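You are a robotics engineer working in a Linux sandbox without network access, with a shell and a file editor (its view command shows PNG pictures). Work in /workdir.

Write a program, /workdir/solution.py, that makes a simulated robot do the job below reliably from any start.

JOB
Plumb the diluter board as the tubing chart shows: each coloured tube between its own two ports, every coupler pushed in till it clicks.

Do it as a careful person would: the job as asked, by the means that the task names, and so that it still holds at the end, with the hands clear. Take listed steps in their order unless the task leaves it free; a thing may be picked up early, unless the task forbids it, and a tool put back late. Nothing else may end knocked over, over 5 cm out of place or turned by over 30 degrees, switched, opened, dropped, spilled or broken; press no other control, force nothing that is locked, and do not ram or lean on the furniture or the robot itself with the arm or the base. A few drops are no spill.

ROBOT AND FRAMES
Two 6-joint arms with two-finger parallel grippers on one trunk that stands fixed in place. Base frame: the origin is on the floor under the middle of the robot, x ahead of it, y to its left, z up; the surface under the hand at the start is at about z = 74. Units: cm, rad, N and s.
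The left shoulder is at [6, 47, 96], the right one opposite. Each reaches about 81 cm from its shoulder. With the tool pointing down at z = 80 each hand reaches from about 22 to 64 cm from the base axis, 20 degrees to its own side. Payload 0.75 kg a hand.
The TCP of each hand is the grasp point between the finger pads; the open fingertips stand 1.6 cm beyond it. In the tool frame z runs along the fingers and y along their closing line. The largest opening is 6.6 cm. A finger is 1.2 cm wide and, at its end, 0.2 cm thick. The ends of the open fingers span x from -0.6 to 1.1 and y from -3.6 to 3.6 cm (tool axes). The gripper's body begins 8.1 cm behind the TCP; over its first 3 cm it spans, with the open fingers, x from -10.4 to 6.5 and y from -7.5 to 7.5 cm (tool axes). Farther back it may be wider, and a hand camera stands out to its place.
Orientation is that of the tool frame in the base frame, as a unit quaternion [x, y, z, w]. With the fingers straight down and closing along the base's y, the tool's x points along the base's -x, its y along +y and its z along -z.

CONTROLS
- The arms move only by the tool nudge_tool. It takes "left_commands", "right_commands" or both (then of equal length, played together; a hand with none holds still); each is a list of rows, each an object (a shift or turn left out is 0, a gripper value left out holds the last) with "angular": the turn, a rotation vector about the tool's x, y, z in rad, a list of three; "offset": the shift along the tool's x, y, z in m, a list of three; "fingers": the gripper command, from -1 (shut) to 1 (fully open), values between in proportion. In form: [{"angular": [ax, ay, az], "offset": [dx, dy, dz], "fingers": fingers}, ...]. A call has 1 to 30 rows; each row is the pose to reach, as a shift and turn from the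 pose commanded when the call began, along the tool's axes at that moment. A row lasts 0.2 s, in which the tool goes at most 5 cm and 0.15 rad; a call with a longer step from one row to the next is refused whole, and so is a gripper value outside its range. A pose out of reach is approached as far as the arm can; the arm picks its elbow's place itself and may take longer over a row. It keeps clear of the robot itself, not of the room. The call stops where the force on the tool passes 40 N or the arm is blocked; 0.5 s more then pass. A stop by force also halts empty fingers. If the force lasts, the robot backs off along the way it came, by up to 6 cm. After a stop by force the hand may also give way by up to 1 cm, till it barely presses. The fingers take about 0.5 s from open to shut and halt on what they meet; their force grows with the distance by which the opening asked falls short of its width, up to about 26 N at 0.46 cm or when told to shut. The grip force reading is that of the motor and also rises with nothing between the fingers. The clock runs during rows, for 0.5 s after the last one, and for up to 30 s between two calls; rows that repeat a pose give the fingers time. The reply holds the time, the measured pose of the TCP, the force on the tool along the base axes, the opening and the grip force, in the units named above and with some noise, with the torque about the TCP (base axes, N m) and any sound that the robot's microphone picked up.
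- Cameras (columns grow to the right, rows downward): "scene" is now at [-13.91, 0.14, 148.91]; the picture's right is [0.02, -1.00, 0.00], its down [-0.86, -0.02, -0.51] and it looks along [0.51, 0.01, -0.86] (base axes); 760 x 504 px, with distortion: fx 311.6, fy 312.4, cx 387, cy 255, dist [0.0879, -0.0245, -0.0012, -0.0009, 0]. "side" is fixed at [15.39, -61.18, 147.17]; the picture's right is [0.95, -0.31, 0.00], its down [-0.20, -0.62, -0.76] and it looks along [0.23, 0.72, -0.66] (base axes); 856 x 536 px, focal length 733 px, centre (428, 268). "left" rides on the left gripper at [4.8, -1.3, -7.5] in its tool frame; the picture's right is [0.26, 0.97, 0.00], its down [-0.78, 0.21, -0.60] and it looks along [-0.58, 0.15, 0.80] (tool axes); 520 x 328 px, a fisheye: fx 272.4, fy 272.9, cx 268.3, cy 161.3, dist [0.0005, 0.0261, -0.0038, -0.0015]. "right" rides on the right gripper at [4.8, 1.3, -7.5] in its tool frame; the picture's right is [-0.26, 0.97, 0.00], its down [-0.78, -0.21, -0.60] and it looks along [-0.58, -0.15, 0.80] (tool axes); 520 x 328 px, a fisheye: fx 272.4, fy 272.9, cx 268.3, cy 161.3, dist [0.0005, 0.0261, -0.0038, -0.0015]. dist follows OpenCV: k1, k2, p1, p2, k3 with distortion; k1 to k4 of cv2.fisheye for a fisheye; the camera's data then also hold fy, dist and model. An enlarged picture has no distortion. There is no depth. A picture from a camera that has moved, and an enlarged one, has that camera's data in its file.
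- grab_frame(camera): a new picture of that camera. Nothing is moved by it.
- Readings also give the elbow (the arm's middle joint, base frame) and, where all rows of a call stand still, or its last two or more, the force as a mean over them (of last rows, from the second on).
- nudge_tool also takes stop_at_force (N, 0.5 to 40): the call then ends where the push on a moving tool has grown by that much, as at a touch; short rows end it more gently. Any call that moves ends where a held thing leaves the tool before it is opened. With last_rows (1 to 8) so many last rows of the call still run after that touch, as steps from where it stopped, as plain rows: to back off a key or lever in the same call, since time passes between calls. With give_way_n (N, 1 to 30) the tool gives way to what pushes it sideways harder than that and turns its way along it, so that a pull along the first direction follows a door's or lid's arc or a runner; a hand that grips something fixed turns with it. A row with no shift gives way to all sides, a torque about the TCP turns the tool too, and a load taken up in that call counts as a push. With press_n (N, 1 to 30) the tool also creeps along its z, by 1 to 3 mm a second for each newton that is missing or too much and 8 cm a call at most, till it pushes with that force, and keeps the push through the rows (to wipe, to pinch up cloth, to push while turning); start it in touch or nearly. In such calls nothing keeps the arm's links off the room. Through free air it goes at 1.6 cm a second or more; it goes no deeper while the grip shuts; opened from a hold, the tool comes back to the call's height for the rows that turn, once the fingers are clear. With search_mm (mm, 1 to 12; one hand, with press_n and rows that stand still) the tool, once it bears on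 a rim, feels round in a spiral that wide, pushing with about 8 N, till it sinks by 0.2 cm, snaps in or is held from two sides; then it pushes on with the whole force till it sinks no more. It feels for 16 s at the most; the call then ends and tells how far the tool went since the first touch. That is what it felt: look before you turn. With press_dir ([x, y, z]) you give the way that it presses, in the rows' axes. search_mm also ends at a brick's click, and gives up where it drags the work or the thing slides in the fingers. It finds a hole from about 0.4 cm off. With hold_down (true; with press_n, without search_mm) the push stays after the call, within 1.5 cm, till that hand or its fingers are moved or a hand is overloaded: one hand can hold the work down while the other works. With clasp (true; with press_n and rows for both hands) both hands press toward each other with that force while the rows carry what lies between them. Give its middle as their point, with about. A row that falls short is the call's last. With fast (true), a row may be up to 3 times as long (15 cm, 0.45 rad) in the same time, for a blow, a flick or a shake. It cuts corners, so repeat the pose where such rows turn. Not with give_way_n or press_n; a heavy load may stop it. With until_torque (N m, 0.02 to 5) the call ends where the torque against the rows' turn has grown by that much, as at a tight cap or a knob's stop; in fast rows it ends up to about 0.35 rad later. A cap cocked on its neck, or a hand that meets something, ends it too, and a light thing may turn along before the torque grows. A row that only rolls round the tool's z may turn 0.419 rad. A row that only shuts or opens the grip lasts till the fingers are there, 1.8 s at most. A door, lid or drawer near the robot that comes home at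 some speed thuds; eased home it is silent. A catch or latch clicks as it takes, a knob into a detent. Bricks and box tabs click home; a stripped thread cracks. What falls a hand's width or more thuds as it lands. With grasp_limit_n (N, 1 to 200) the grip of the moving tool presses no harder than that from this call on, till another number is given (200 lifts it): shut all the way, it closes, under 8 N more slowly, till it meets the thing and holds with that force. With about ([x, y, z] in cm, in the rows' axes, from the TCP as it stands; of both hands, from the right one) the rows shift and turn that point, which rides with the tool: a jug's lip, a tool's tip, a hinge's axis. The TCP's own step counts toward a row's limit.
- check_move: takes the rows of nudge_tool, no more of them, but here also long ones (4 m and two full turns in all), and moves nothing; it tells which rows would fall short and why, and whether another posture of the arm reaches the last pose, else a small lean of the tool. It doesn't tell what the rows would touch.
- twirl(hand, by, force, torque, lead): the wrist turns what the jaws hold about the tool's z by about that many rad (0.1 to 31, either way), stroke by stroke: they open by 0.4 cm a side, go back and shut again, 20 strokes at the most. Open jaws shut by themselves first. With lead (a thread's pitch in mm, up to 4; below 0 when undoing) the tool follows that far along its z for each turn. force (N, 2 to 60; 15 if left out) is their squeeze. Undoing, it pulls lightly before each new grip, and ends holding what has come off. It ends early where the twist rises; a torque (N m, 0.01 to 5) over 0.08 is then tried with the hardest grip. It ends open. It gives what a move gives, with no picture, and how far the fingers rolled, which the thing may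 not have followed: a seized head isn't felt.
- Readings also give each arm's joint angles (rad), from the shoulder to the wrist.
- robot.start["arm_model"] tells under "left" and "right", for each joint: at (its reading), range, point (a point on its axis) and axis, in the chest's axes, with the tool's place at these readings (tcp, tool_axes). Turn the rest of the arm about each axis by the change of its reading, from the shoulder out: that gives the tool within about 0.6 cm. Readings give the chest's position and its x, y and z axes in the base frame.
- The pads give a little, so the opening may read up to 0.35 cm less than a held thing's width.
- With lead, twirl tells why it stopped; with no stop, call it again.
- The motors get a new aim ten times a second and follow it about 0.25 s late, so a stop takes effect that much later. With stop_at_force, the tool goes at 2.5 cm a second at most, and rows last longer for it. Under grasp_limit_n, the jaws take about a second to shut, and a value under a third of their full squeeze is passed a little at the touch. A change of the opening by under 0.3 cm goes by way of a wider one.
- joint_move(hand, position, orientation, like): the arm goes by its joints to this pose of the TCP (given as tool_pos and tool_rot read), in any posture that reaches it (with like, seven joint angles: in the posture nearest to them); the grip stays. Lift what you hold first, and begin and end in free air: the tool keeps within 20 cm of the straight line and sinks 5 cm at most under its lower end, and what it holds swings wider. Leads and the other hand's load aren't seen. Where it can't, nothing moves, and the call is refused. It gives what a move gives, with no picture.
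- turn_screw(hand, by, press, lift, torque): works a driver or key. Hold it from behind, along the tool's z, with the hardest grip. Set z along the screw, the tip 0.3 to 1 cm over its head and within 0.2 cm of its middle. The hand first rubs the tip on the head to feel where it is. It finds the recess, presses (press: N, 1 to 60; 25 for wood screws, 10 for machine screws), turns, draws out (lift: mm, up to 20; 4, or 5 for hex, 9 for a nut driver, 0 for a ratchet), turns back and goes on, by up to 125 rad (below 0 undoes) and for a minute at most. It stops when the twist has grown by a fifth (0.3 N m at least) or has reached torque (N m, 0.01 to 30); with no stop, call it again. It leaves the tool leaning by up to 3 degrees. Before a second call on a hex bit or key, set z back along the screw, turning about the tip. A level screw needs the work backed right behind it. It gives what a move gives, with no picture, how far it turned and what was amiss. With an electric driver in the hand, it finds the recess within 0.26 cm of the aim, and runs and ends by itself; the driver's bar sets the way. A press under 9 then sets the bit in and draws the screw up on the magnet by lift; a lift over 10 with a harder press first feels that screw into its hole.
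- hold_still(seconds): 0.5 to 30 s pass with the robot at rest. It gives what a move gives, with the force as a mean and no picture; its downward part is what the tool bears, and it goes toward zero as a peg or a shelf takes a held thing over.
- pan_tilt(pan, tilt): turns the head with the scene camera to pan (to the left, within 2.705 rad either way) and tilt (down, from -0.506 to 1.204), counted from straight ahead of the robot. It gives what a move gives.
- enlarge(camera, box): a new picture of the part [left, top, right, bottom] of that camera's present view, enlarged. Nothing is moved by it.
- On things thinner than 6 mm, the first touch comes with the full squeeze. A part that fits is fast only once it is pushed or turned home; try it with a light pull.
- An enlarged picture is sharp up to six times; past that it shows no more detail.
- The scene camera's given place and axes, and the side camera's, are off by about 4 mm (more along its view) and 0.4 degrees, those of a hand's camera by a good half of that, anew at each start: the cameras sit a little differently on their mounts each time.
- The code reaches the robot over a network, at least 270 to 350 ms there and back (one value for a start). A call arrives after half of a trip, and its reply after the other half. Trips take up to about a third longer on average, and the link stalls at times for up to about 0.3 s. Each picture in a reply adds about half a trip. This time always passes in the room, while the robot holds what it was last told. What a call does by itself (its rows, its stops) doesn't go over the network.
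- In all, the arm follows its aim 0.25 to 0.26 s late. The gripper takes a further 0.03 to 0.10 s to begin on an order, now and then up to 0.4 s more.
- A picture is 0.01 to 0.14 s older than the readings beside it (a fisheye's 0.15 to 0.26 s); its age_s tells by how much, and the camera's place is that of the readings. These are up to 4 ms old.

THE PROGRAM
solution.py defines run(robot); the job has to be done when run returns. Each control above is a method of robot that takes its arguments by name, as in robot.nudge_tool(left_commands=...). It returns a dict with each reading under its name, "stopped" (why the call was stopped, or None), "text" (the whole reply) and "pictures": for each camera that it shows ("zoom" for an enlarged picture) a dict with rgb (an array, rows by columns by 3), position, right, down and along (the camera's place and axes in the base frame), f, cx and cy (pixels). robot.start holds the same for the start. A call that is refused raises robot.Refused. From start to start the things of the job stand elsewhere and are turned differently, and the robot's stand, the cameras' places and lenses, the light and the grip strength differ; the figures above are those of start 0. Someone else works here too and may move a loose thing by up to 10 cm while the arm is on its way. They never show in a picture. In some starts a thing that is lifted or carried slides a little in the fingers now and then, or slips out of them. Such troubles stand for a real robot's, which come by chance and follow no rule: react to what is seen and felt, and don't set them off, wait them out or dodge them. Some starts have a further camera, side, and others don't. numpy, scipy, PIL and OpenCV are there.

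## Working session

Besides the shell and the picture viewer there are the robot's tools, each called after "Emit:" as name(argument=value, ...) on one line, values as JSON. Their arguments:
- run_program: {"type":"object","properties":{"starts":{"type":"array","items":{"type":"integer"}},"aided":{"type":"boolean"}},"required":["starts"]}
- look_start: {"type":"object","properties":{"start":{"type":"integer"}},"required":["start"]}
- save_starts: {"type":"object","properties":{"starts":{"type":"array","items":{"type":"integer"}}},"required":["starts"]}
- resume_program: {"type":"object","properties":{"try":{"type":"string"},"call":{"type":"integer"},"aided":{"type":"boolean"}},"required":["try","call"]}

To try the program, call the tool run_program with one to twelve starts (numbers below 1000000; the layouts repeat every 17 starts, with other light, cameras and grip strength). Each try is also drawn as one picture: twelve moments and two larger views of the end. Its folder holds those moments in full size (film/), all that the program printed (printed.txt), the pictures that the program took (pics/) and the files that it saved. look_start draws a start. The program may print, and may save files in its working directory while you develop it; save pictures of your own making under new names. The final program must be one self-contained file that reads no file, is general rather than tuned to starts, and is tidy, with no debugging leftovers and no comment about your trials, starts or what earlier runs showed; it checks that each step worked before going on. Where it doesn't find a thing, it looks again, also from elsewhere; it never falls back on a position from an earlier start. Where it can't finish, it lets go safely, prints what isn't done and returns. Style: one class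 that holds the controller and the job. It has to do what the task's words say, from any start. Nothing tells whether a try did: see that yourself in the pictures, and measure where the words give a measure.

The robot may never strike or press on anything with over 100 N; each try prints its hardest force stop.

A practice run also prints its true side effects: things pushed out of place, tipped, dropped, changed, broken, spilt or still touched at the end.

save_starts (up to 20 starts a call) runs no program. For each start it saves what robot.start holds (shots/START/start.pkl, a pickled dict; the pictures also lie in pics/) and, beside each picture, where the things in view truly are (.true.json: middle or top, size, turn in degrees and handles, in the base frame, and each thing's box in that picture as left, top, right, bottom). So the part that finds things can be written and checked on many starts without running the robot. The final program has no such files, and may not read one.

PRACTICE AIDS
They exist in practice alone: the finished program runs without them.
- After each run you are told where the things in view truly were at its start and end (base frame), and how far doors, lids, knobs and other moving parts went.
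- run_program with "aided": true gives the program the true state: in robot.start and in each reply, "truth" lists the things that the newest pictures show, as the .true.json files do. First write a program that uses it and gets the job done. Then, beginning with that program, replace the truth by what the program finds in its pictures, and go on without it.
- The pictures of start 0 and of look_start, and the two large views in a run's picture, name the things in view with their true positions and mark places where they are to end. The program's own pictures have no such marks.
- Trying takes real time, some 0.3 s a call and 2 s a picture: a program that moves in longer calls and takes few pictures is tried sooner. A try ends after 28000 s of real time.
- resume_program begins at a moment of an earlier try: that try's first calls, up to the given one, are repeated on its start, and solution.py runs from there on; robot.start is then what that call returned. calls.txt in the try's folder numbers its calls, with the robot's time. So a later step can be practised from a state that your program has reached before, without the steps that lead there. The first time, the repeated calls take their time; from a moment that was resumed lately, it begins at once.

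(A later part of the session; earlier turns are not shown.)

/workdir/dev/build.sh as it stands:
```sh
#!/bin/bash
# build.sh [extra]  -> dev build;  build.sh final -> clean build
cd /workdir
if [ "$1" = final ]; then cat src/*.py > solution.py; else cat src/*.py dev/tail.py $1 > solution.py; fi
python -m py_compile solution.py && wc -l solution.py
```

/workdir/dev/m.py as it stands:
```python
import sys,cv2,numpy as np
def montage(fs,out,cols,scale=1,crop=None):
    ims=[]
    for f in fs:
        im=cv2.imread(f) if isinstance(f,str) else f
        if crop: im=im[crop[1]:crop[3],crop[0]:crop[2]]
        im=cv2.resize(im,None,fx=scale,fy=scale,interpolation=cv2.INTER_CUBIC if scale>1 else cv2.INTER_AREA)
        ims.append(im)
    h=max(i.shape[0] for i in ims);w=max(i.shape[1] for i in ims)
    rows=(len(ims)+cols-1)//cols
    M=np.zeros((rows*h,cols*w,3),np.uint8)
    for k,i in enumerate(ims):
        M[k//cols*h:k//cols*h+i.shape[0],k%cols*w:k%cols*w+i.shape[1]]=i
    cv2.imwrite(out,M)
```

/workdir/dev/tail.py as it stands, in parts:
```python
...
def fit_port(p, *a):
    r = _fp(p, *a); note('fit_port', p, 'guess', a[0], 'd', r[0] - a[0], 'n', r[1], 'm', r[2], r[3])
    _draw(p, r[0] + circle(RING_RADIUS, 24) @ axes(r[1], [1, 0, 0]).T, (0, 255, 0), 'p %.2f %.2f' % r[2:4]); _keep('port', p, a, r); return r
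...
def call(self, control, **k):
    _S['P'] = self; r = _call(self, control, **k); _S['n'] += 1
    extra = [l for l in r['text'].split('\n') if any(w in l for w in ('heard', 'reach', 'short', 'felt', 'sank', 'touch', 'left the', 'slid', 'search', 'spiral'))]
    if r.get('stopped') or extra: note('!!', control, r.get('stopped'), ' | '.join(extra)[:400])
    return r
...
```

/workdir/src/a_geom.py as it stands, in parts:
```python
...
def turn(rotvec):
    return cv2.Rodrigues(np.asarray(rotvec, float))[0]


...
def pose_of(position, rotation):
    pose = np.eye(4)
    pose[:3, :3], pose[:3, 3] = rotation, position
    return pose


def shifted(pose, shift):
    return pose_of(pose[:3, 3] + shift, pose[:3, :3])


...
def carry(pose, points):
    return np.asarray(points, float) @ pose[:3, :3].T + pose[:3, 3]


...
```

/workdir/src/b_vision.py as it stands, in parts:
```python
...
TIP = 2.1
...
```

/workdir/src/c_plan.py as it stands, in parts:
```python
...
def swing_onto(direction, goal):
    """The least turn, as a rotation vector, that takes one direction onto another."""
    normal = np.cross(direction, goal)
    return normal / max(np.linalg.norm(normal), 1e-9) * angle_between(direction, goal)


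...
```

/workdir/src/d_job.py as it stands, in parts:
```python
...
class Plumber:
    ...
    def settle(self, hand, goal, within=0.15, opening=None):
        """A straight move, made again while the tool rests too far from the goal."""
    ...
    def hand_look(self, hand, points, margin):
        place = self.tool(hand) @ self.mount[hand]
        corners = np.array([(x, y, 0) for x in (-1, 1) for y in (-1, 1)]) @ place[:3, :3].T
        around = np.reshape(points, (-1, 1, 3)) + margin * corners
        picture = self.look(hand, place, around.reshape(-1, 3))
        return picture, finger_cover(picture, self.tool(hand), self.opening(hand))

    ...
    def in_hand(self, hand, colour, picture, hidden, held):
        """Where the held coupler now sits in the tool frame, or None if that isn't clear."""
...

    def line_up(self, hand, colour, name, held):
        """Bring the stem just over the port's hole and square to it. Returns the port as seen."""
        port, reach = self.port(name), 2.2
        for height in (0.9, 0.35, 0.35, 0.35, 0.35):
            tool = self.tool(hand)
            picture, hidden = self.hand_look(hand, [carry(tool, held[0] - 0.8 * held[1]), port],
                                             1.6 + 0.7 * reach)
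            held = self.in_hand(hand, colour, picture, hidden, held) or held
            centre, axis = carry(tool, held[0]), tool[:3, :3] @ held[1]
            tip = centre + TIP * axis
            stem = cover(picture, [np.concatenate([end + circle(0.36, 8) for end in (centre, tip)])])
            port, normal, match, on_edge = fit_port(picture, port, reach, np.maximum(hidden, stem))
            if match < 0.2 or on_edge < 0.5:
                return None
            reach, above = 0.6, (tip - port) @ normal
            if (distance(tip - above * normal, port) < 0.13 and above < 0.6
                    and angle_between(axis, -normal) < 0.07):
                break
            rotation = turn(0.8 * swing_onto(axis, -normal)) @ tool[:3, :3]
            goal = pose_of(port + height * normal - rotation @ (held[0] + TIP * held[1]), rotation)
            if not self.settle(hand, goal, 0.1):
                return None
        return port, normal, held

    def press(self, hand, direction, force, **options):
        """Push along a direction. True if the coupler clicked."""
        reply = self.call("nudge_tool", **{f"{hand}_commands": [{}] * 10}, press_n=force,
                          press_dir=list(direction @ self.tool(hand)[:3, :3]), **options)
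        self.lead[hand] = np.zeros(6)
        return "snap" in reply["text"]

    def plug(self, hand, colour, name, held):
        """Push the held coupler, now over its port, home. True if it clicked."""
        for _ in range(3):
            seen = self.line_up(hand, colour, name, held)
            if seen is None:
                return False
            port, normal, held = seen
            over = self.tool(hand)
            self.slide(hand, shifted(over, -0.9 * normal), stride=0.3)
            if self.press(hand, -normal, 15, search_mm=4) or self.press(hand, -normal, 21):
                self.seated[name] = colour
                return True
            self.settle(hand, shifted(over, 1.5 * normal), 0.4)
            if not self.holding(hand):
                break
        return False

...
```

```bash
cd /workdir && cut -c1-230 runs/012_start0/trace.txt
```

```text
   4.4 #1   follow l 17 to <[ 28.  45. 102.] z[ 0. -0. -1.]> err [-0.44 -0.03 -0.09] deg 0.57 w 5.00 F [ 4.3 -1.   2.5] 
  10.0 #2   follow r 24 to <[ 28. -45. 102.] z[ 0.  0. -1.]> err [-0.15  0.15 -0.16] deg 0.97 w 5.00 F [4.2 0.  2.5] 
  10.0 #2   > find_board_and_chart
  11.5 #6   < find_board_and_chart True (0.7s cpu)
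  11.5 #6   <[50.37  5.96  0.  ] z[0. 0. 1.]> {blue:(filter in, splitter A), green:(filter out, valve in), red:(splitter B, capillary in), yellow:(mixer B, valve out), black:(mixer A, capillary out)}
  11.5 #6   > calibrate left
  19.2 #7     follow l 23 to <[51.53 24.29 85.1 ] z[ 0. -0. -1.]> err [ 0.49 -0.15 -0.28] deg 0.85 w 3.60 F [-8.2  3.7  0.4] 
  19.2 #8     fit_fingers pic3 ([ 0.13 -0.04  0.36], 0.82)
  19.2 #9     fit_port pic4 guess [54.39 24.83 78.08] d [-0.05  0.1   0.2 ] n [-0.02 -0.01  1.  ] m 0.95 1.00
  19.2 #9     fit_port pic4 guess [47.99 24.77 78.08] d [ 0.05 -0.03  0.14] n [-0.  0.  1.] m 0.95 1.00
  19.2 #9   < calibrate True (0.3s cpu)
  19.2 #9   drift [ 1.01 -0.12  0.15]
  25.9 #10  follow l 23 to <[ 28.  45. 102.] z[-0.  0. -1.]> err [-0.23  0.12  0.09] deg 1.14 w 5.00 F [ 4.8 -1.3  1.2] 
  25.9 #10  > calibrate right
  32.0 #11    follow r 26 to <[ 51.74 -12.13  85.1 ] z[ 0.  0. -1.]> err [ 0.28 -0.24 -0.57] deg 1.06 w 3.60 F [-11.1  -8.4   0.3] 
  32.0 #12    fit_fingers pic5 ([ 0.18 -0.15 -0.12], 0.82)
  32.0 #13    fit_port pic6 guess [ 54.52 -13.26  77.97] d [-0.08  0.14  0.14] n [0.01 0.02 1.  ] m 0.95 1.00
  32.0 #13    fit_port pic6 guess [ 48.12 -13.32  77.97] d [-0.   -0.17  0.31] n [0.   0.01 1.  ] m 0.95 1.00
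  32.0 #13  < calibrate True (0.3s cpu)
  32.0 #13  drift [ 0.72 -0.26  0.1 ]
  39.4 #14  follow r 26 to <[ 28. -45. 102.] z[-0. -0. -1.]> err [-0.37 -0.01 -0.07] deg 1.51 w 5.00 F [5.  0.2 1.6] 
  39.4 #15    seen blue pic7 [27.22 18.94 74.75] [-0.  1. -0.] true-seen [ 0.58  0.36 -0.05]
  39.4 #15    seen blue pic7 [ 28.21 -10.73  74.75] [ 0.07 -1.   -0.  ] true-seen [ 0.39  0.03 -0.05]
  39.4 #15    seen green pic7 [30.16  1.85 74.75] [-0.1 -1.  -0. ] true-seen [ 0.44  0.15 -0.05]
  39.4 #15    seen green pic7 [33.27 28.34 74.75] [ 0.14  0.99 -0.  ] true-seen [ 0.73  0.46 -0.05]
  39.4 #15    seen red pic7 [35.34  6.95 74.75] [-0.17  0.99 -0.  ] true-seen [ 0.56  0.15 -0.05]
  39.4 #15    seen red pic7 [ 39.98 -17.43  74.75] [ 0.21 -0.98 -0.  ] true-seen [ 0.42 -0.07 -0.05]
  39.4 #15    seen yellow pic7 [39.01 22.21 74.75] [ 0.02  1.   -0.  ] true-seen [ 0.69  0.29 -0.05]
  39.4 #15    seen yellow pic7 [39.89 -2.52 74.75] [ 0.09 -1.   -0.  ] true-seen [ 0.41  0.02 -0.05]
  39.4 #15    seen black pic7 [23.34 -7.39 74.75] [-0.05 -1.   -0.  ] true-seen [ 0.36  0.09 -0.05]
  39.4 #15    seen black pic7 [25.04 30.08 74.75] [ 0.06  1.   -0.  ] true-seen [ 0.76  0.52 -0.05]
  39.4 #15  > advance blue
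  39.4 #15    > plan_plugging blue
  39.4 #15    < plan_plugging (8.32, (8.32, left, <[27.22 17.37 75.78] z[-0.    0.62 -0.79]>, ([0.6  0.   1.78], [0.79 0.   0.62]), splitter A, ([36.13 30.82 80.5 ], [53.39 24.99 82.5 ]), -1.57), [38 items]) (0.2s cpu)
  39.4 #15    > pick left blue <[27.22 17.37 75.78] z[-0.    0.62 -0.79]> ([0.6  0.   1.78], [0.79 0.   0.62])
  47.3 #16      follow l 24 to <[27.23 14.78 81.19] z[-0.    0.62 -0.79]> err [ 0.48  0.26 -0.31] deg 1.37 w 5.00 F [-3.6  7.   1.6] 
  47.3 #17      fit_coupler pic8 blue guess [27.22 18.94 74.75] [-0.  1. -0.] d [-0.25 -0.04 -0.61] ax [-0.04  1.   -0.04] deg 3.23 m 1.00 0.87
  49.7 #18      follow l 4 to <[27.06 16.38 77.16] z[-0.02  0.62 -0.79]> err [-0.31  0.08 -0.03] deg 0.60 w 2.69 F [ 0.2 -1.8  2.2] 
  49.7 #19      fit_coupler pic9 blue guess [26.97 18.9  74.14] [-0.04  1.   -0.04] d [-0.11  0.02  0.05] ax [-0.04  1.    0.05] deg 5.23 m 1.00 0.91
  51.5 #20      follow l 2 to <[26.93 17.35 75.22] z[-0.03  0.62 -0.79]> err [0.26 0.08 0.03] deg 0.25 w 2.69 F [ 1.3 -2.1  2.2] 
  52.6 #21      follow l 1 to <[26.93 17.35 75.22] z[-0.03  0.62 -0.79]> err [0.24 0.08 0.01] deg 0.57 w 2.75 F [ 3.4 -2.9  8.3] 
  53.7 #22      follow l 1 to <[26.93 17.35 75.22] z[-0.03  0.62 -0.79]> err [0.22 0.08 0.01] deg 0.35 w 2.78 F [ 4.6 -1.7  9.8] 
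  53.7 #23      fit_coupler pic10 blue guess [26.86 18.92 74.19] [-0.04  1.    0.05] d [-0.05 -0.01 -0.04] ax [-0.04  1.    0.03] deg 0.91 m 1.00 0.80
  55.3 #24      follow l 1 to <[26.87 17.34 75.18] z[-0.02  0.62 -0.79]> err [-0.01  0.07  0.12] deg 0.92 w 2.74 F [ 1.7  3.  -0.4] 
  55.3 #25      fit_coupler pic11 blue guess [26.81 18.9  74.15] [-0.04  1.    0.03] d [0.09 0.05 0.01] ax [-0.03  1.    0.02] deg 0.66 m 1.00 0.85
  57.2 #26      grip l 0 -> 1.29 26.30
  57.2 #26    < pick ([0.65 0.   1.97], [0.8 0.  0.6]) (0.6s cpu)
  66.7 #28    follow l 39 to <[53.39 26.18 84.2 ] z[ 0.  -0.8 -0.6]> err [-0.47 -0.48 -0.73] deg 1.05 w 1.28 F [-7.5  1.   1.2] 
  66.7 #28    > plug left blue splitter A ([0.65 0.   1.97], [0.8 0.  0.6])
  66.7 #28      > line_up left blue splitter A ([0.65 0.   1.97], [0.8 0.  0.6])
  66.7 #29        > in_hand left blue pic12 arr(520, 520) ([0.65 0.   1.97], [0.8 0.  0.6])
  66.7 #29          fit_coupler pic12 blue guess [52.88 24.49 81.78] [-0.01 -0.   -1.  ] d [-0.01  0.12  0.04] ax [-0.04 -0.03 -1.  ] deg 2.59 m 0.83 0.78
  66.7 #29        < in_hand ([ 0.69 -0.01  1.85], [ 0.78 -0.03  0.62]) (0.1s cpu)
  66.7 #29        fit_port pic12 guess [53.39 24.99 78.1 ] d [-0.54  0.29 -0.16] n [ 0.02 -0.01  1.  ] m 0.89 1.00
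  68.4 #30        follow l 1 to <[52.91 26.29 82.63] z[-0.01 -0.78 -0.62]> err [-0.09 -0.13 -0.1 ] deg 0.42 w 1.28 F [1.1 0.6 1.9] 
  69.4 #31        follow l 1 to <[52.91 26.29 82.63] z[-0.01 -0.78 -0.62]> err [-0.03  0.03 -0.26] deg 0.60 w 1.28 F [ 6.1 -1.6 -3.7] 
  70.4 #32        follow l 1 to <[52.91 26.29 82.63] z[-0.01 -0.78 -0.62]> err [ 0.08 -0.12 -0.03] deg 0.74 w 1.28 F [ 6.4 -1.3 -4.5] 
  70.4 #33        > in_hand left blue pic13 arr(520, 520) ([ 0.69 -0.01  1.85], [ 0.78 -0.03  0.62])
  70.4 #33          fit_coupler pic13 blue guess [52.99 25.14 80.92] [-0.03 -0.01 -1.  ] d [ 0.01 -0.02 -0.01] ax [-0.02  0.02 -1.  ] deg 1.71 m 0.82 0.75
  70.4 #33        < in_hand ([ 0.7  -0.    1.87], [ 0.8  -0.02  0.6 ]) (0.1s cpu)
  70.4 #33        fit_port pic13 guess [52.84 25.27 77.94] d [ 0.01  0.   -0.  ] n [ 0.01 -0.01  1.  ] m 0.95 1.00
  72.1 #34        follow l 1 to <[52.86 26.32 82.08] z[ 0.   -0.79 -0.61]> err [ 0.13 -0.1   0.47] deg 0.92 w 1.28 F [ 2.3 -0.2  2.7] 
  73.1 #35        follow l 1 to <[52.86 26.32 82.08] z[ 0.   -0.79 -0.61]> err [-0.02 -0.04 -0.06] deg 0.55 w 1.28 F [ 0.7 -0.2  2.3] 
  73.1 #36        > in_hand left blue pic14 arr(520, 520) ([ 0.7  -0.    1.87], [ 0.8  -0.02  0.6 ])
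  73.1 #36          fit_coupler pic14 blue guess [52.86 25.21 80.32] [-0.02  0.01 -1.  ] d [-0.    0.03  0.  ] ax [ 0.    0.07 -1.  ] deg 3.66 m 0.83 0.71
  73.1 #36        < in_hand ([ 0.72 -0.01  1.85], [ 0.84 -0.    0.55]) (0.1s cpu)
  73.1 #36        fit_port pic14 guess [52.85 25.28 77.93] d [ 0.17 -0.3  -0.1 ] n [0.02 0.02 1.  ] m 0.92 0.58
  75.0 #37        follow l 1 to <[53.08 26.14 81.9 ] z[-0.   -0.84 -0.55]> err [-0.    0.06  0.23] deg 0.20 w 1.28 F [-7.1  1.5  2.3] 
  76.0 #38        follow l 1 to <[53.08 26.14 81.9 ] z[-0.   -0.84 -0.55]> err [ 0.13  0.01 -0.05] deg 0.45 w 1.28 F [-7.3  0.4  2.8] 
  77.1 #39        follow l 1 to <[53.08 26.14 81.9 ] z[-0.   -0.84 -0.55]> err [-0.28  0.17 -0.44] deg 0.98 w 1.28 F [ 8.8 -1.  -4.7] 
  77.1 #40        > in_hand left blue pic15 arr(520, 520) ([ 0.72 -0.01  1.85], [ 0.84 -0.    0.55])
  77.1 #40          fit_coupler pic15 blue guess [52.75 25.18 79.84] [-0.03  0.01 -1.  ] d [ 0.   -0.01 -0.01] ax [-0.05  0.01 -1.  ] deg 1.44 m 0.83 0.65
  77.1 #40        < in_hand ([ 0.72 -0.    1.86], [ 0.84 -0.03  0.55]) (0.1s cpu)
  77.1 #40        fit_port pic15 guess [53.02 24.98 77.84] d [-0.14  0.17 -0.03] n [-0.04 -0.03  1.  ] m 0.89 0.96
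  78.8 #41        follow l 1 to <[52.75 26.18 81.91] z[ 0.02 -0.82 -0.57]> err [0.25 0.02 0.2 ] deg 0.53 w 1.28 F [ 8.7 -0.6 -4.6] 
  79.8 #42        follow l 1 to <[52.75 26.18 81.91] z[ 0.02 -0.82 -0.57]> err [-0.06  0.15 -0.08] deg 0.60 w 1.28 F [ 7.8 -0.8 -4.6] 
  80.9 #43        follow l 1 to <[52.75 26.18 81.91] z[ 0.02 -0.82 -0.57]> err [-0.01 -0.04  0.17] deg 0.63 w 1.28 F [ 7.6  0.1 -4.9] 
  80.9 #44        > in_hand left blue pic16 arr(520, 520) ([ 0.72 -0.    1.86], [ 0.84 -0.03  0.55])
  80.9 #44          fit_coupler pic16 blue guess [52.81 25.02 80.44] [ 0.02  0.02 -1.  ] d [ 0.01 -0.01  0.02] ax [ 0.03 -0.04 -1.  ] deg 3.77 m 0.83 0.77
  80.9 #44        < in_hand ([0.7  0.   1.86], [ 0.8  -0.01  0.6 ]) (0.1s cpu)
  80.9 #44        fit_port pic16 guess [52.88 25.14 77.81] d [-0.06  0.16  0.11] n [ 0.03 -0.    1.  ] m 0.94 1.00
  82.5 #45        follow l 1 to <[52.87 26.38 82.04] z[-0.  -0.8 -0.6]> err [-0.02  0.03  0.1 ] deg 0.58 w 1.28 F [-7.6 -0.4  2.2] 
  83.7 #46        follow l 1 to <[52.87 26.38 82.04] z[-0.  -0.8 -0.6]> err [ 0.09 -0.17  0.18] deg 0.73 w 1.28 F [-7.5  1.3  2.2] 
  84.7 #47        follow l 1 to <[52.87 26.38 82.04] z[-0.  -0.8 -0.6]> err [-0.09  0.09 -0.32] deg 0.77 w 1.28 F [ 8.9 -0.9 -4.1] 
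  84.7 #47      < line_up ([52.82 25.3  77.92], [ 0.03 -0.    1.  ], ([0.7  0.   1.86], [ 0.8  -0.01  0.6 ])) (0.8s cpu)
  86.2 #48      follow l 3 to <[52.76 26.48 80.81] z[-0.01 -0.8  -0.6 ]> err [ 0.15 -0.07  0.73] deg 1.49 w 1.28 F [-4.9  1.2  9.5] 
  86.2 #48      > press left [-0.03  0.   -1.  ] 15 {search_mm:4}
  89.9 #49        !! nudge_tool stopped in row 10 (left hand): it sank and bears again, or is held from two sides; the commanded pose is now the measured one the left tool went since the first touch: [0.06, -0.18, -0.99] | stopped
  89.9 #49      < press False (0.0s cpu)
  89.9 #49      > press left [-0.03  0.   -1.  ] 21
  92.7 #50        !! nudge_tool None heard: snap
  92.7 #50      < press True (0.0s cpu)
  92.7 #50    < plug True (0.8s cpu)
  92.7 #50    > let_go left
  95.2 #51      grip l 2.70 -> 2.69 0.10
  96.4 #52      follow l 2 to <[52.96 29.35 83.29] z[-0.   -0.84 -0.55]> err [-0.13  0.38 -2.45] deg 1.96 w 2.69 F [ 5.5 -0.4 -4.6] 
  96.4 #52    < let_go None (0.0s cpu)
 105.5 #54    follow l 36 to <[ 28.  45. 102.] z[-0.  0. -1.]> err [-0.39  0.01  0.1 ] deg 1.85 w 4.99 F [ 5.5 -0.1  2.1] 
 105.5 #54  < advance None (1.8s cpu)
 105.5 #55    seen blue pic17 [38.72  9.56 75.68] [-0.42 -0.43 -0.8 ] true-seen [ 0.68  0.14 -0.08]
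 105.5 #55    seen green pic17 [30.16  1.84 74.75] [-0.09 -1.   -0.  ] true-seen [ 0.44  0.16 -0.05]
 105.5 #55    seen green pic17 [33.27 28.37 74.75] [ 0.14  0.99 -0.  ] true-seen [ 0.73  0.43 -0.05]
 105.5 #55    seen red pic17 [35.41  6.88 74.75] [-0.15  0.99 -0.  ] true-seen [ 0.49  0.22 -0.05]
 105.5 #55    seen red pic17 [ 39.98 -17.44  74.75] [ 0.21 -0.98 -0.  ] true-seen [ 0.42 -0.06 -0.05]
 105.5 #55    seen yellow pic17 [39.01 22.21 74.75] [ 0.02  1.   -0.  ] true-seen [ 0.69  0.29 -0.05]
 105.5 #55    seen yellow pic17 [39.9  -2.53 74.75] [ 0.09 -1.   -0.  ] true-seen [ 0.4   0.03 -0.05]
 105.5 #55    seen black pic17 [23.31 -7.4  74.75] [-0.03 -1.   -0.  ] true-seen [ 0.39  0.1  -0.05]
 105.5 #55    seen black pic17 [24.95 30.23 74.75] [-0.06  1.   -0.  ] true-seen [ 0.85  0.37 -0.05]
 105.5 #55  > advance blue
 105.5 #55    > plan_plugging blue
 105.5 #55    < plan_plugging (1.34, (1.26, left, <[38.82  9.94 77.39] z[ 0.31  0.03 -0.95]>, ([0.76 0.   1.58], [0.79 0.   0.62]), filter in, ([55.11 12.   82.5 ]), 0.17), [23 items]) (0.2s cpu)
 105.5 #55    > pick left blue <[38.82  9.94 77.39] z[ 0.31  0.03 -0.95]> ([0.76 0.   1.58], [0.79 0.   0.62])
 114.3 #56      follow l 29 to <[37.54  9.83 83.25] z[ 0.31  0.03 -0.95]> err [-0.23  0.18 -0.33] deg 1.12 w 4.99 F [-3.9  4.8  1.2] 
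 114.3 #57      fit_coupler pic18 blue guess [38.72  9.56 75.68] [-0.42 -0.43 -0.8 ] d [-0.13  0.13 -0.09] ax [-0.47 -0.39 -0.79] deg 3.40 m 1.00 0.80
 116.7 #58      follow l 4 to <[38.33 10.03 79.46] z[ 0.29  0.01 -0.96]> err [-0.3   0.08 -0.24] deg 0.70 w 2.69 F [-0.6  1.   2.3] 
 116.7 #59      fit_coupler pic19 blue guess [38.59  9.69 75.6 ] [-0.47 -0.39 -0.79] d [-0.02  0.03 -0.05] ax [-0.4  -0.35 -0.85] deg 5.49 m 1.00 0.70
 118.6 #60      follow l 2 to <[38.6  10.   77.27] z[ 0.37  0.06 -0.93]> err [ 0.34 -0.24  0.25] deg 0.70 w 2.69 F [-3.4  5.2  2.2] 
 119.6 #61      follow l 1 to <[38.6  10.   77.27] z[ 0.37  0.06 -0.93]> err [-0.01 -0.17 -0.06] deg 0.39 w 2.69 F [ 3.4 -6.1 -3.8] 
 120.6 #62      follow l 1 to <[38.6  10.   77.27] z[ 0.37  0.06 -0.93]> err [-0.03  0.15 -0.16] deg 0.86 w 2.69 F [ 3.8 -7.3 -4.1] 
 120.6 #63      fit_coupler pic20 blue guess [38.58  9.72 75.54] [-0.4  -0.35 -0.85] d [-0.15 -0.13  0.08] ax [-0.56 -0.46 -0.69] deg 14.00 m 1.00 0.72
 122.7 #64      follow l 3 to <[38.8  10.09 77.26] z[ 0.17 -0.07 -0.98]> err [ 0.04 -0.01 -0.06] deg 0.75 w 2.69 F [-0.8  0.  -4.3] 
 122.7 #65      fit_coupler pic21 blue guess [38.43  9.59 75.63] [-0.56 -0.46 -0.69] d [ 0.07  0.18 -0.04] ax [-0.59 -0.47 -0.66] deg 2.69 m 0.99 0.76
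 124.5 #66      grip l 0 -> 1.38 25.70
 124.5 #66    < pick ([0.57 0.   1.71], [0.81 0.   0.59]) (0.6s cpu)
 130.8 #67    follow l 27 to <[54.08 11.82 83.97] z[ 0.8   0.14 -0.59]> err [-0.24 -0.03 -0.09] deg 1.08 w 1.36 F [ 0.1 -0.8 -3.5] 
 130.8 #67    > plug left blue filter in ([0.57 0.   1.71], [0.81 0.   0.59])
 130.8 #67      > line_up left blue filter in ([0.57 0.   1.71], [0.81 0.   0.59])
 130.8 #68        > in_hand left blue pic22 arr(520, 520) ([0.57 0.   1.71], [0.81 0.   0.59])
 130.8 #68          fit_coupler pic22 blue guess [54.87 11.99 82.41] [ 0.    0.02 -1.  ] d [-0.09 -0.02 -0.05] ax [-0.12 -0.03 -0.99] deg 7.67 m 0.81 0.72
 130.8 #68        < in_hand ([ 0.66 -0.01  1.66], [ 0.88 -0.02  0.48]) (0.1s cpu)
 130.8 #68        fit_port pic22 guess [55.11 12.   78.1 ] d [-0.59 -0.53  0.24] n [-0.01  0.03  1.  ] m 0.78 1.00
 132.7 #69        follow l 2 to <[53.45 11.36 82.73] z[ 0.85  0.15 -0.5 ]> err [ 0.02 -0.15  0.22] deg 0.73 w 1.36 F [ 1.6 -2.2  1.4] 
 133.7 #70        follow l 1 to <[53.45 11.36 82.73] z[ 0.85  0.15 -0.5 ]> err [-0.04  0.09 -0.04] deg 0.50 w 1.36 F [ 1.3 -0.7  1.6] 
 134.8 #71        follow l 1 to <[53.45 11.36 82.73] z[ 0.85  0.15 -0.5 ]> err [-0.05 -0.   -0.11] deg 0.59 w 1.36 F [-4.9  6.2  2.8] 
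 134.8 #72        > in_hand left blue pic23 arr(520, 520) ([ 0.66 -0.01  1.66], [ 0.88 -0.02  0.48])
 134.8 #72          fit_coupler pic23 blue guess [54.49 11.55 81.21] [-0.03 -0.03 -1.  ] d [-0.13 -0.03  0.  ] ax [-0.09 -0.05 -0.99] deg 3.92 m 0.84 0.58
 134.8 #72          fit_coupler pic23 blue guess [54.49 11.55 81.21] [-0.03 -0.03 -1.  ] d [-0.12 -0.03  0.  ] ax [-0.08 -0.05 -1.  ] deg 3.55 m 0.86 0.61
 134.8 #72        < in_hand ([ 0.72 -0.02  1.55], [ 0.91 -0.03  0.42]) (0.2s cpu)
 134.8 #72        fit_port pic23 guess [54.52 11.47 78.34] d [-0.1  -0.05 -0.07] n [-0.02  0.04  1.  ] m 0.92 1.00
 136.7 #73        follow l 1 to <[53.33 11.34 82.03] z[ 0.89  0.16 -0.43]> err [ 0.05  0.03 -0.06] deg 0.41 w 1.36 F [0.  0.1 2.2] 
 136.7 #74        > in_hand left blue pic24 arr(520, 520) ([ 0.72 -0.02  1.55], [ 0.91 -0.03  0.42])
 136.7 #74          fit_coupler pic24 blue guess [54.47 11.55 80.66] [ 0.01 -0.04 -1.  ] d [0.18 0.05 0.03] ax [ 0.11  0.   -0.99] deg 6.38 m 0.82 0.69
 136.7 #74        < in_hand ([ 0.62 -0.    1.71], [ 0.85 -0.01  0.52]) (0.1s cpu)
 136.7 #74        fit_port pic24 guess [54.42 11.42 78.27] d [-0.1  -0.09 -0.02] n [ 0.   -0.03  1.  ] m 0.85 0.59
 138.5 #75        follow l 1 to <[53.13 11.03 82.09] z[ 0.85  0.17 -0.5 ]> err [ 0.01 -0.09 -0.31] deg 0.80 w 1.36 F [ 0.1  0.3 -3.9] 
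 139.6 #76        follow l 1 to <[53.13 11.03 82.09] z[ 0.85  0.17 -0.5 ]> err [0.11 0.07 0.13] deg 0.36 w 1.36 F [ 6.2 -7.2 -4.1] 
 140.6 #77        follow l 1 to <[53.13 11.03 82.09] z[ 0.85  0.17 -0.5 ]> err [-0.14  0.23 -0.25] deg 0.61 w 1.36 F [ 6.2 -6.8 -6.3] 
 140.6 #78        > in_hand left blue pic25 arr(520, 520) ([ 0.62 -0.    1.71], [ 0.85 -0.01  0.52])
 140.6 #78          fit_coupler pic25 blue guess [54.12 11.51 80.44] [ 0.01  0.02 -1.  ] d [-0.03 -0.01 -0.01] ax [-0.02  0.01 -1.  ] deg 2.21 m 0.84 0.72
 140.6 #78        < in_hand ([ 0.64 -0.01  1.69], [ 0.87 -0.02  0.49]) (0.1s cpu)
 140.6 #78        fit_port pic25 guess [54.32 11.33 78.25] d [-0.21 -0.02  0.18] n [-0.08  0.04  1.  ] m 0.87 0.48
 140.6 #78      < line_up None (0.8s cpu)
 140.6 #78    < plug False (0.8s cpu)
 140.6 #78    > let_go left
 142.5 #79      grip l 2.70 -> 2.66 0.00
 143.7 #80      follow l 2 to <[49.54 10.55 84.84] z[ 0.84  0.18 -0.51]> err [-0.03  0.06  0.18] deg 0.31 w 2.66 F [ 5.  -6.6 -5.1] 
 143.7 #80    < let_go None (0.0s cpu)
 151.8 #82    follow l 32 to <[ 28.  45. 102.] z[ 0. -0. -1.]> err [-0.13 -0.12  0.2 ] deg 1.89 w 4.96 F [ 4.5 -1.4  2.1] 
 151.8 #82  < advance None (1.7s cpu)
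 151.8 #82  END seated {splitter A:blue}
```

```bash
cd /workdir && cat > dev/v.py <<'EOF'
import sys,glob; sys.path.insert(0,'/workdir/dev')
from m import montage
import cv2
# v.py run a-b,c,... cols size
run=sys.argv[1]; ids=[]
for p in sys.argv[2].split(','):
    a,*b=p.split('-'); ids+=range(int(a),int((b or [a])[0])+1)
cols=int(sys.argv[3]) if len(sys.argv)>3 else 5; size=int(sys.argv[4]) if len(sys.argv)>4 else 300
ims=[]
for i in ids:
    im=cv2.imread('/workdir/runs/%s/dbg/%03d.jpg'%(run,i))
    if im is not None: ims.append(cv2.resize(im,None,fx=size/max(im.shape),fy=size/max(im.shape),interpolation=cv2.INTER_AREA))
montage(ims,'/workdir/view/a.png',cols)
EOF
python dev/v.py 012_start0 3-25 5 320
```

```text
(no output)
```

View /workdir/view/a.png

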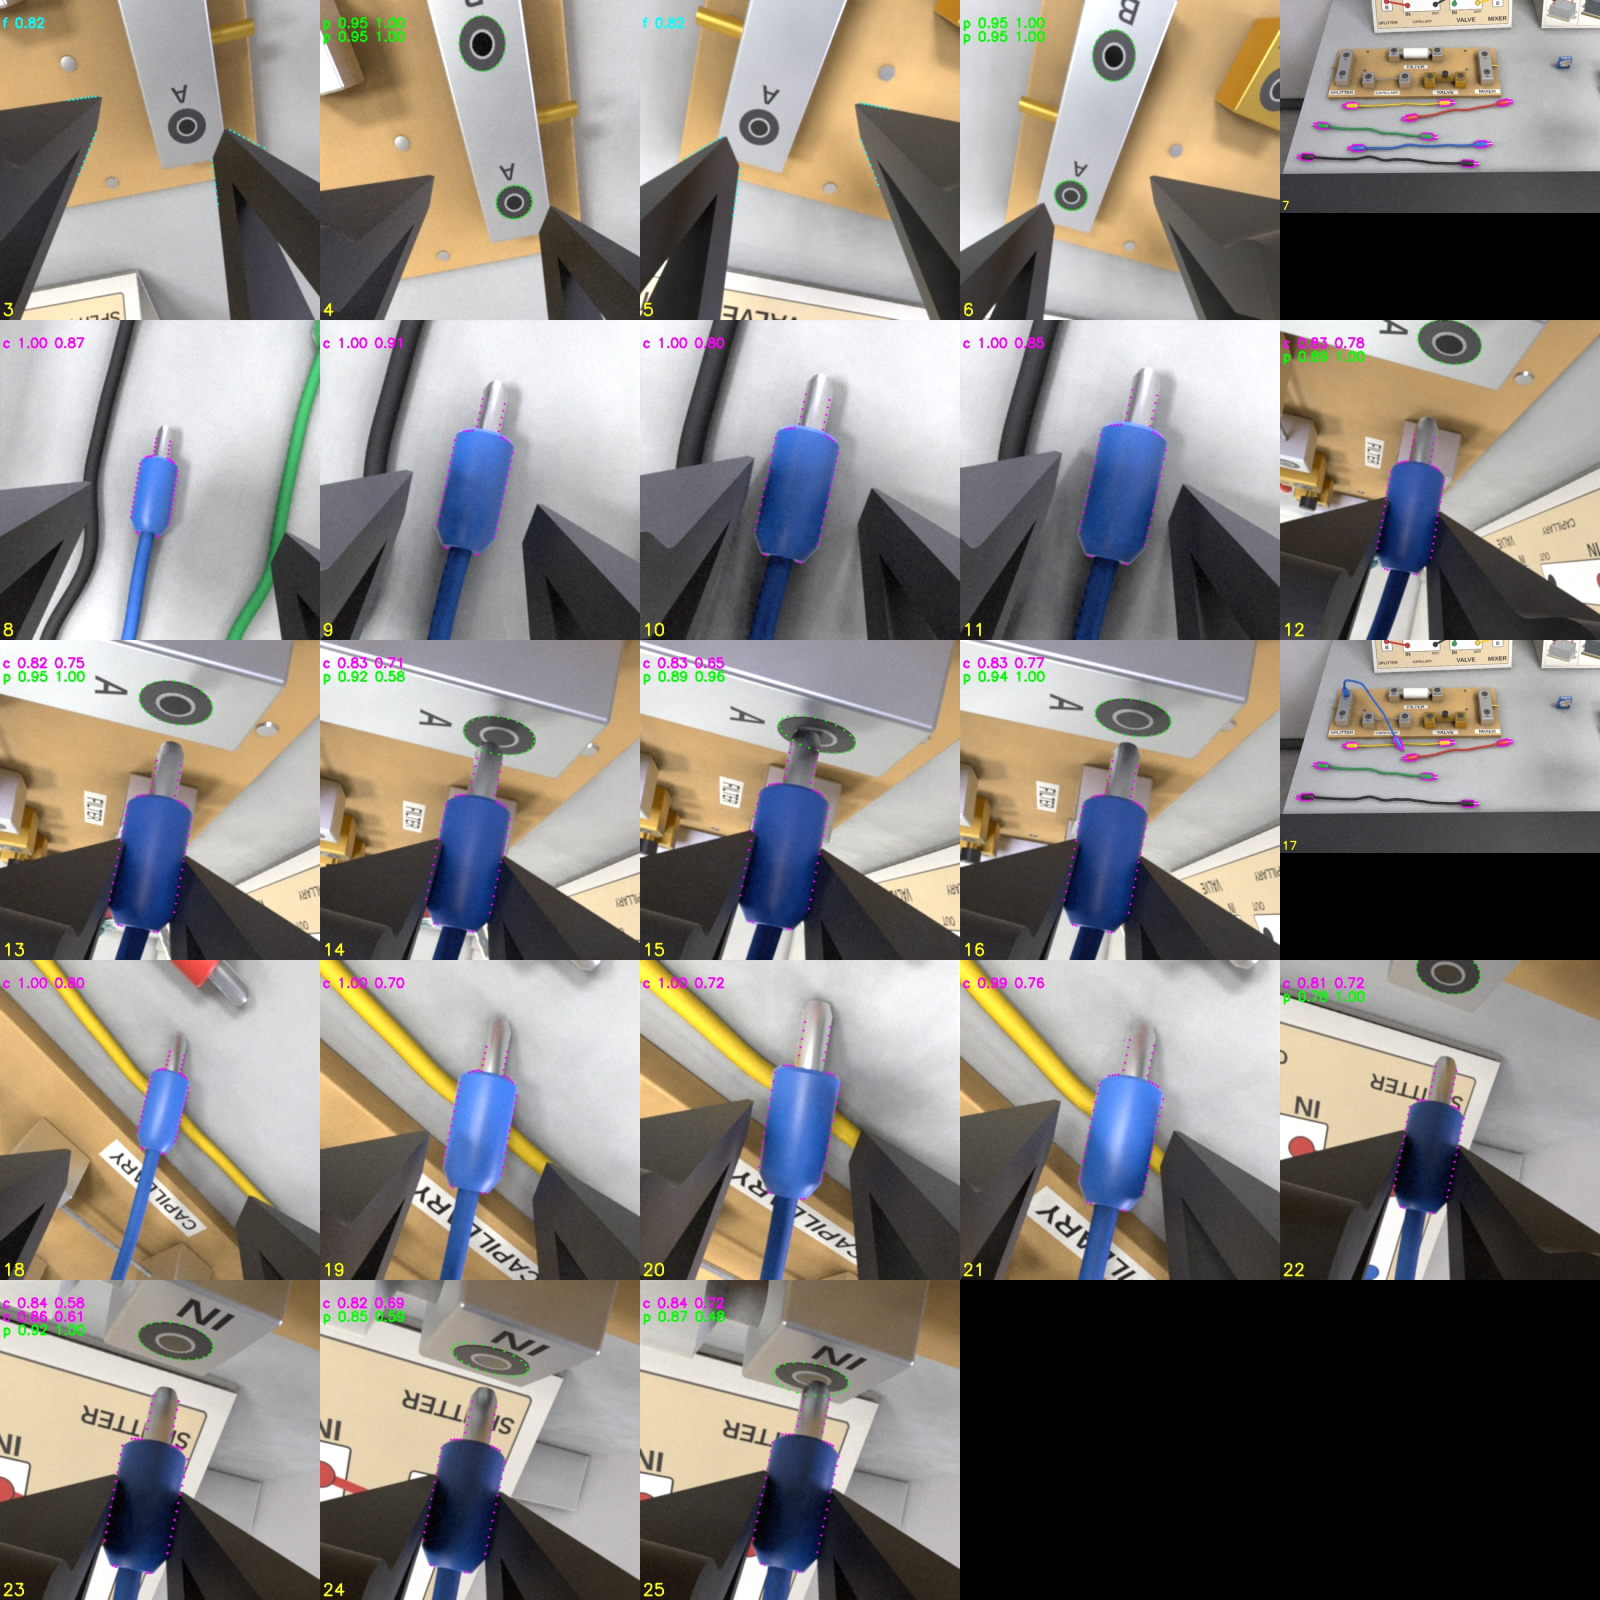

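```bash
cd /workdir && python - <<'EOF'
p='dev/tail.py'; s=open(p).read()
s=s.replace("""    extra = [l for""","""    with open('calls.pkl', 'ab') as f: pickle.dump((control, k, {a: b for a, b in r.items() if a != 'pictures'}), f)
    extra = [l for""")
open(p,'w').write(s)
p='src/d_job.py'; s=open(p).read()
old=s[s.index("    def line_up("):s.index("    def press(")]
new='''    def line_up(self, hand, colour, name, held):
        """Bring the stem just over the port's hole and square to it. Returns the port as seen."""
        port, reach, sightings = self.port(name), 2.2, []
        for _ in range(3):
            tool = self.tool(hand)
            picture, hidden = self.hand_look(hand, [carry(tool, held[0] - 0.8 * held[1]), port],
                                             1.6 + 0.7 * reach)
            sightings = sightings[-2:] + [self.in_hand(hand, colour, picture, hidden, held) or held]
            held = np.mean(sightings, axis=0)
            port, normal, match, on_edge = fit_port(picture, port, reach, hidden)
            if match < 0.3 or on_edge < 0.6:
                return None
            reach = 0.6
            rotation = turn(swing_onto(tool[:3, :3] @ held[1], -normal)) @ tool[:3, :3]
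            goal = pose_of(port - rotation @ (held[0] + TIP * held[1]), rotation)
            if not self.settle(hand, shifted(goal, 1.2 * normal), 0.2):
                return None
        self.settle(hand, shifted(goal, 0.35 * normal), 0.15)
        return port, normal, held

'''
s=s.replace(old,new)
s=s.replace("""                self.seated[name] = colour
                return True""","""                self.seated[name] = colour
                self.press(hand, -normal, 1)
                return True""")
open(p,'w').write(s)
EOF
dev/build.sh
```

```text
1321 solution.py
```

Emit:
run_program(starts=[1,6,10,12], aided=true)

```text
start 1: the program ran to its end; ended at 588 s after 276 calls; force stops 0; side effects: none; picture: runs/013_start1/film.png
truly, at the start (base frame, cm): black tube middle [30.9, -5.6, 74.3]; black coupler middle [29.5, 13.4, 74.7], turned 4.0 degrees; black coupler middle [31.9, -24.6, 74.7], turned 4.0 degrees; blue tube middle [33.0, -1.4, 74.3]; blue coupler middle [33.2, 13.6, 74.7], turned -1.0 degrees; blue coupler middle [32.6, -16.4, 74.7], turned -1.0 degrees; green tube middle [37.0, 5.9, 74.4]; green coupler middle [37.4, 19.4, 74.7], turned -2.0 degrees; green coupler middle [36.4, -7.6, 74.7], turned -2.0 degrees; red tube middle [38.4, -6.3, 74.4]; red coupler middle [39.1, 6.2, 74.7], turned -4.0 degrees; red coupler middle [37.5, -18.7, 74.7], turned -4.0 degrees; yellow tube middle [43.5, 11.2, 74.4]; yellow coupler middle [44.5, 23.6, 74.7], turned -5.0 degrees; yellow coupler middle [42.5, -1.3, 74.7], turned -5.0 degrees
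truly, at the end (base frame, cm): black tube middle [49.4, -9.6, 82.7]; black coupler middle [35.3, -1.3, 75.1], turned 60.0 degrees; black coupler middle [59.2, -18.0, 78.8], turned -88.0 degrees; blue tube middle [54.7, 12.1, 76.9]; blue coupler middle [65.3, 22.0, 75.2], turned -71.0 degrees; blue coupler middle [43.3, 2.8, 74.9], turned -124.0 degrees; green tube middle [48.1, -10.2, 77.2]; green coupler middle [53.3, 1.4, 76.5], turned -53.0 degrees; green coupler middle [45.4, -23.1, 74.8], turned -166.0 degrees; red tube middle [38.3, -6.3, 74.4]; red coupler middle [38.8, 6.2, 74.7], turned -3.0 degrees; red coupler middle [37.5, -18.8, 74.7], turned -3.0 degrees; yellow tube middle [51.9, -10.6, 82.3]; yellow coupler middle [47.7, -5.4, 76.2], turned -64.0 degrees; yellow coupler middle [52.8, -17.9, 78.7], turned -15.0 degrees; thumb nut middle [46.7, -52.8, 82.8], turned -90.0 degrees
Not plugged in: splitter A, splitter B, filter in, filter out, capillary in, capillary out, valve in, valve out
t=588 calls=276 pics=78

start 6: the program ran to its end; ended at 620 s after 315 calls; force stops 2, the hardest at 40 N; side effects: none; picture: runs/013_start6/film.png
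truly, at the start (base frame, cm): black tube middle [22.7, -1.5, 74.3]; black coupler middle [22.3, 17.4, 74.7], turned 1.0 degrees; black coupler middle [22.8, -20.6, 74.7], turned 1.0 degrees; blue tube middle [28.1, 1.5, 74.3]; blue coupler middle [26.2, 16.4, 74.7], turned 6.0 degrees; blue coupler middle [29.6, -13.4, 74.7], turned 6.0 degrees; green tube middle [32.4, 15.4, 74.4]; green coupler middle [33.3, 28.8, 74.7], turned -4.0 degrees; green coupler middle [31.3, 1.9, 74.7], turned -4.0 degrees; red tube middle [36.6, 0.4, 74.4]; red coupler middle [36.4, 12.9, 74.7], turned 0.0 degrees; red coupler middle [36.6, -12.1, 74.7], turned 0.0 degrees; yellow tube middle [39.0, 16.2, 74.4]; yellow coupler middle [39.5, 28.7, 74.7], turned -2.0 degrees; yellow coupler middle [38.4, 3.7, 74.7], turned -2.0 degrees; crusted mirror middle [52.5, -35.0, 76.0], turned -90.0 degrees
truly, at the end (base frame, cm): black tube middle [22.7, -1.5, 74.3]; black coupler middle [22.3, 17.4, 74.7], turned 1.0 degrees; black coupler middle [22.8, -20.6, 74.7], turned 1.0 degrees; blue tube middle [55.1, 18.1, 86.3]; blue coupler middle [54.2, 25.0, 78.7], turned -55.0 degrees; blue coupler middle [55.8, 12.0, 78.7], turned 164.0 degrees; green tube middle [51.4, 0.7, 85.9]; green coupler middle [46.6, 2.0, 78.7], turned -55.0 degrees; green coupler middle [55.8, 0.0, 78.7], turned -121.0 degrees; red tube middle [47.4, 21.0, 85.6]; red coupler middle [47.8, 25.0, 78.8], turned -64.0 degrees; red coupler middle [46.5, 18.0, 78.7], turned -176.0 degrees; yellow tube middle [45.5, 1.4, 82.7]; yellow coupler middle [42.2, 10.2, 76.1], turned 42.0 degrees; yellow coupler middle [46.5, -5.9, 79.3], turned -171.0 degrees; thumb nut middle [41.7, -47.8, 82.8], turned -90.0 degrees
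Not plugged in: capillary out, valve out, mixer A, mixer B
t=617 calls=315 pics=77

start 10: the program ran to its end; ended at 489 s after 232 calls; force stops 1, the hardest at 41 N; side effects: none; picture: runs/013_start10/film.png
truly, at the start (base frame, cm): black tube middle [28.1, -2.3, 74.3]; black coupler middle [28.2, 16.7, 74.7], turned -1.0 degrees; black coupler middle [27.7, -21.3, 74.7], turned -1.0 degrees; blue tube middle [32.4, 2.4, 74.3]; blue coupler middle [32.6, 17.4, 74.7], turned -1.0 degrees; blue coupler middle [32.0, -12.6, 74.7], turned -1.0 degrees; green tube middle [39.5, 10.6, 74.4]; green coupler middle [41.3, 24.0, 74.7], turned -8.0 degrees; green coupler middle [37.4, -2.7, 74.7], turned -8.0 degrees; red tube middle [40.2, -7.5, 74.4]; red coupler middle [40.6, 4.9, 74.7], turned -2.0 degrees; red coupler middle [39.7, -20.0, 74.7], turned -2.0 degrees; yellow tube middle [44.6, 2.7, 74.4]; yellow coupler middle [44.7, 15.2, 74.7], turned 0.0 degrees; yellow coupler middle [44.5, -9.8, 74.7], turned 0.0 degrees
truly, at the end (base frame, cm): black tube middle [54.2, -5.2, 76.3]; black coupler middle [38.0, 2.7, 74.8], turned 56.0 degrees; black coupler middle [64.4, -20.0, 75.9], turned 1.0 degrees; blue tube middle [60.0, 13.1, 86.3]; blue coupler middle [59.2, 20.0, 78.7], turned -46.0 degrees; blue coupler middle [60.8, 7.0, 78.7], turned 162.0 degrees; green tube middle [52.0, -9.0, 77.1]; green coupler middle [56.3, 3.1, 75.9], turned -176.0 degrees; green coupler middle [45.6, -20.2, 75.0], turned -15.0 degrees; red tube middle [40.3, -7.5, 74.4]; red coupler middle [40.6, 5.0, 74.7], turned -2.0 degrees; red coupler middle [39.8, -20.0, 74.7], turned -3.0 degrees; yellow tube middle [44.6, 2.7, 74.4]; yellow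 coupler middle [44.7, 15.2, 74.7], turned 0.0 degrees; yellow coupler middle [44.5, -9.8, 74.7], turned 0.0 degrees; thumb nut middle [46.7, -52.8, 82.8], turned -90.0 degrees
Not plugged in: splitter B, filter out, capillary in, capillary out, valve in, valve out, mixer A, mixer B
t=482 calls=232 pics=68

start 12: the program ran to its end; ended at 511 s after 254 calls; force stops 2, the hardest at 40 N; side effects: none; picture: runs/013_start12/film.png
truly, at the start (base frame, cm): black tube middle [29.5, -7.5, 74.3]; black coupler middle [28.4, 11.5, 74.7], turned 3.0 degrees; black coupler middle [30.2, -26.5, 74.7], turned 3.0 degrees; blue tube middle [33.7, -1.9, 74.3]; blue coupler middle [32.8, 13.0, 74.7], turned 3.0 degrees; blue coupler middle [34.4, -16.9, 74.7], turned 3.0 degrees; green tube middle [37.0, 3.9, 74.4]; green coupler middle [36.9, 17.4, 74.7], turned 0.0 degrees; green coupler middle [36.9, -9.6, 74.7], turned 0.0 degrees; red tube middle [43.4, -11.4, 74.4]; red coupler middle [40.6, 0.8, 74.7], turned 13.0 degrees; red coupler middle [46.2, -23.6, 74.7], turned 13.0 degrees; yellow tube middle [43.9, 7.7, 74.4]; yellow coupler middle [43.0, 20.1, 74.7], turned 4.0 degrees; yellow coupler middle [44.7, -4.8, 74.7], turned 4.0 degrees; tubing chart middle [77.1, 2.2, 87.3], turned -84.0 degrees
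truly, at the end (base frame, cm): black tube middle [52.8, -10.8, 82.0]; black coupler middle [51.6, 3.4, 79.3], turned -59.0 degrees; black coupler middle [52.7, -28.0, 75.0], turned -41.0 degrees; blue tube middle [60.2, 13.2, 86.4]; blue coupler middle [59.2, 20.0, 78.8], turned -47.0 degrees; blue coupler middle [60.8, 7.0, 78.7], turned 154.0 degrees; green tube middle [53.2, -13.5, 80.9]; green coupler middle [51.7, -3.2, 79.4], turned -54.0 degrees; green coupler middle [54.6, -25.4, 75.2], turned -43.0 degrees; red tube middle [42.9, -11.7, 74.4]; red coupler middle [40.6, 0.6, 74.7], turned 10.0 degrees; red coupler middle [44.7, -24.1, 74.7], turned 8.0 degrees; yellow tube middle [50.0, -16.5, 76.9]; yellow coupler middle [54.0, -5.3, 76.4], turned -43.0 degrees; yellow coupler middle [45.7, -28.0, 74.8], turned -113.0 degrees; thumb nut middle [46.7, -52.8, 82.8], turned -90.0 degrees
Not plugged in: splitter B, filter out, capillary in, capillary out, valve in, valve out, mixer A, mixer B
t=506 calls=254 pics=70
```

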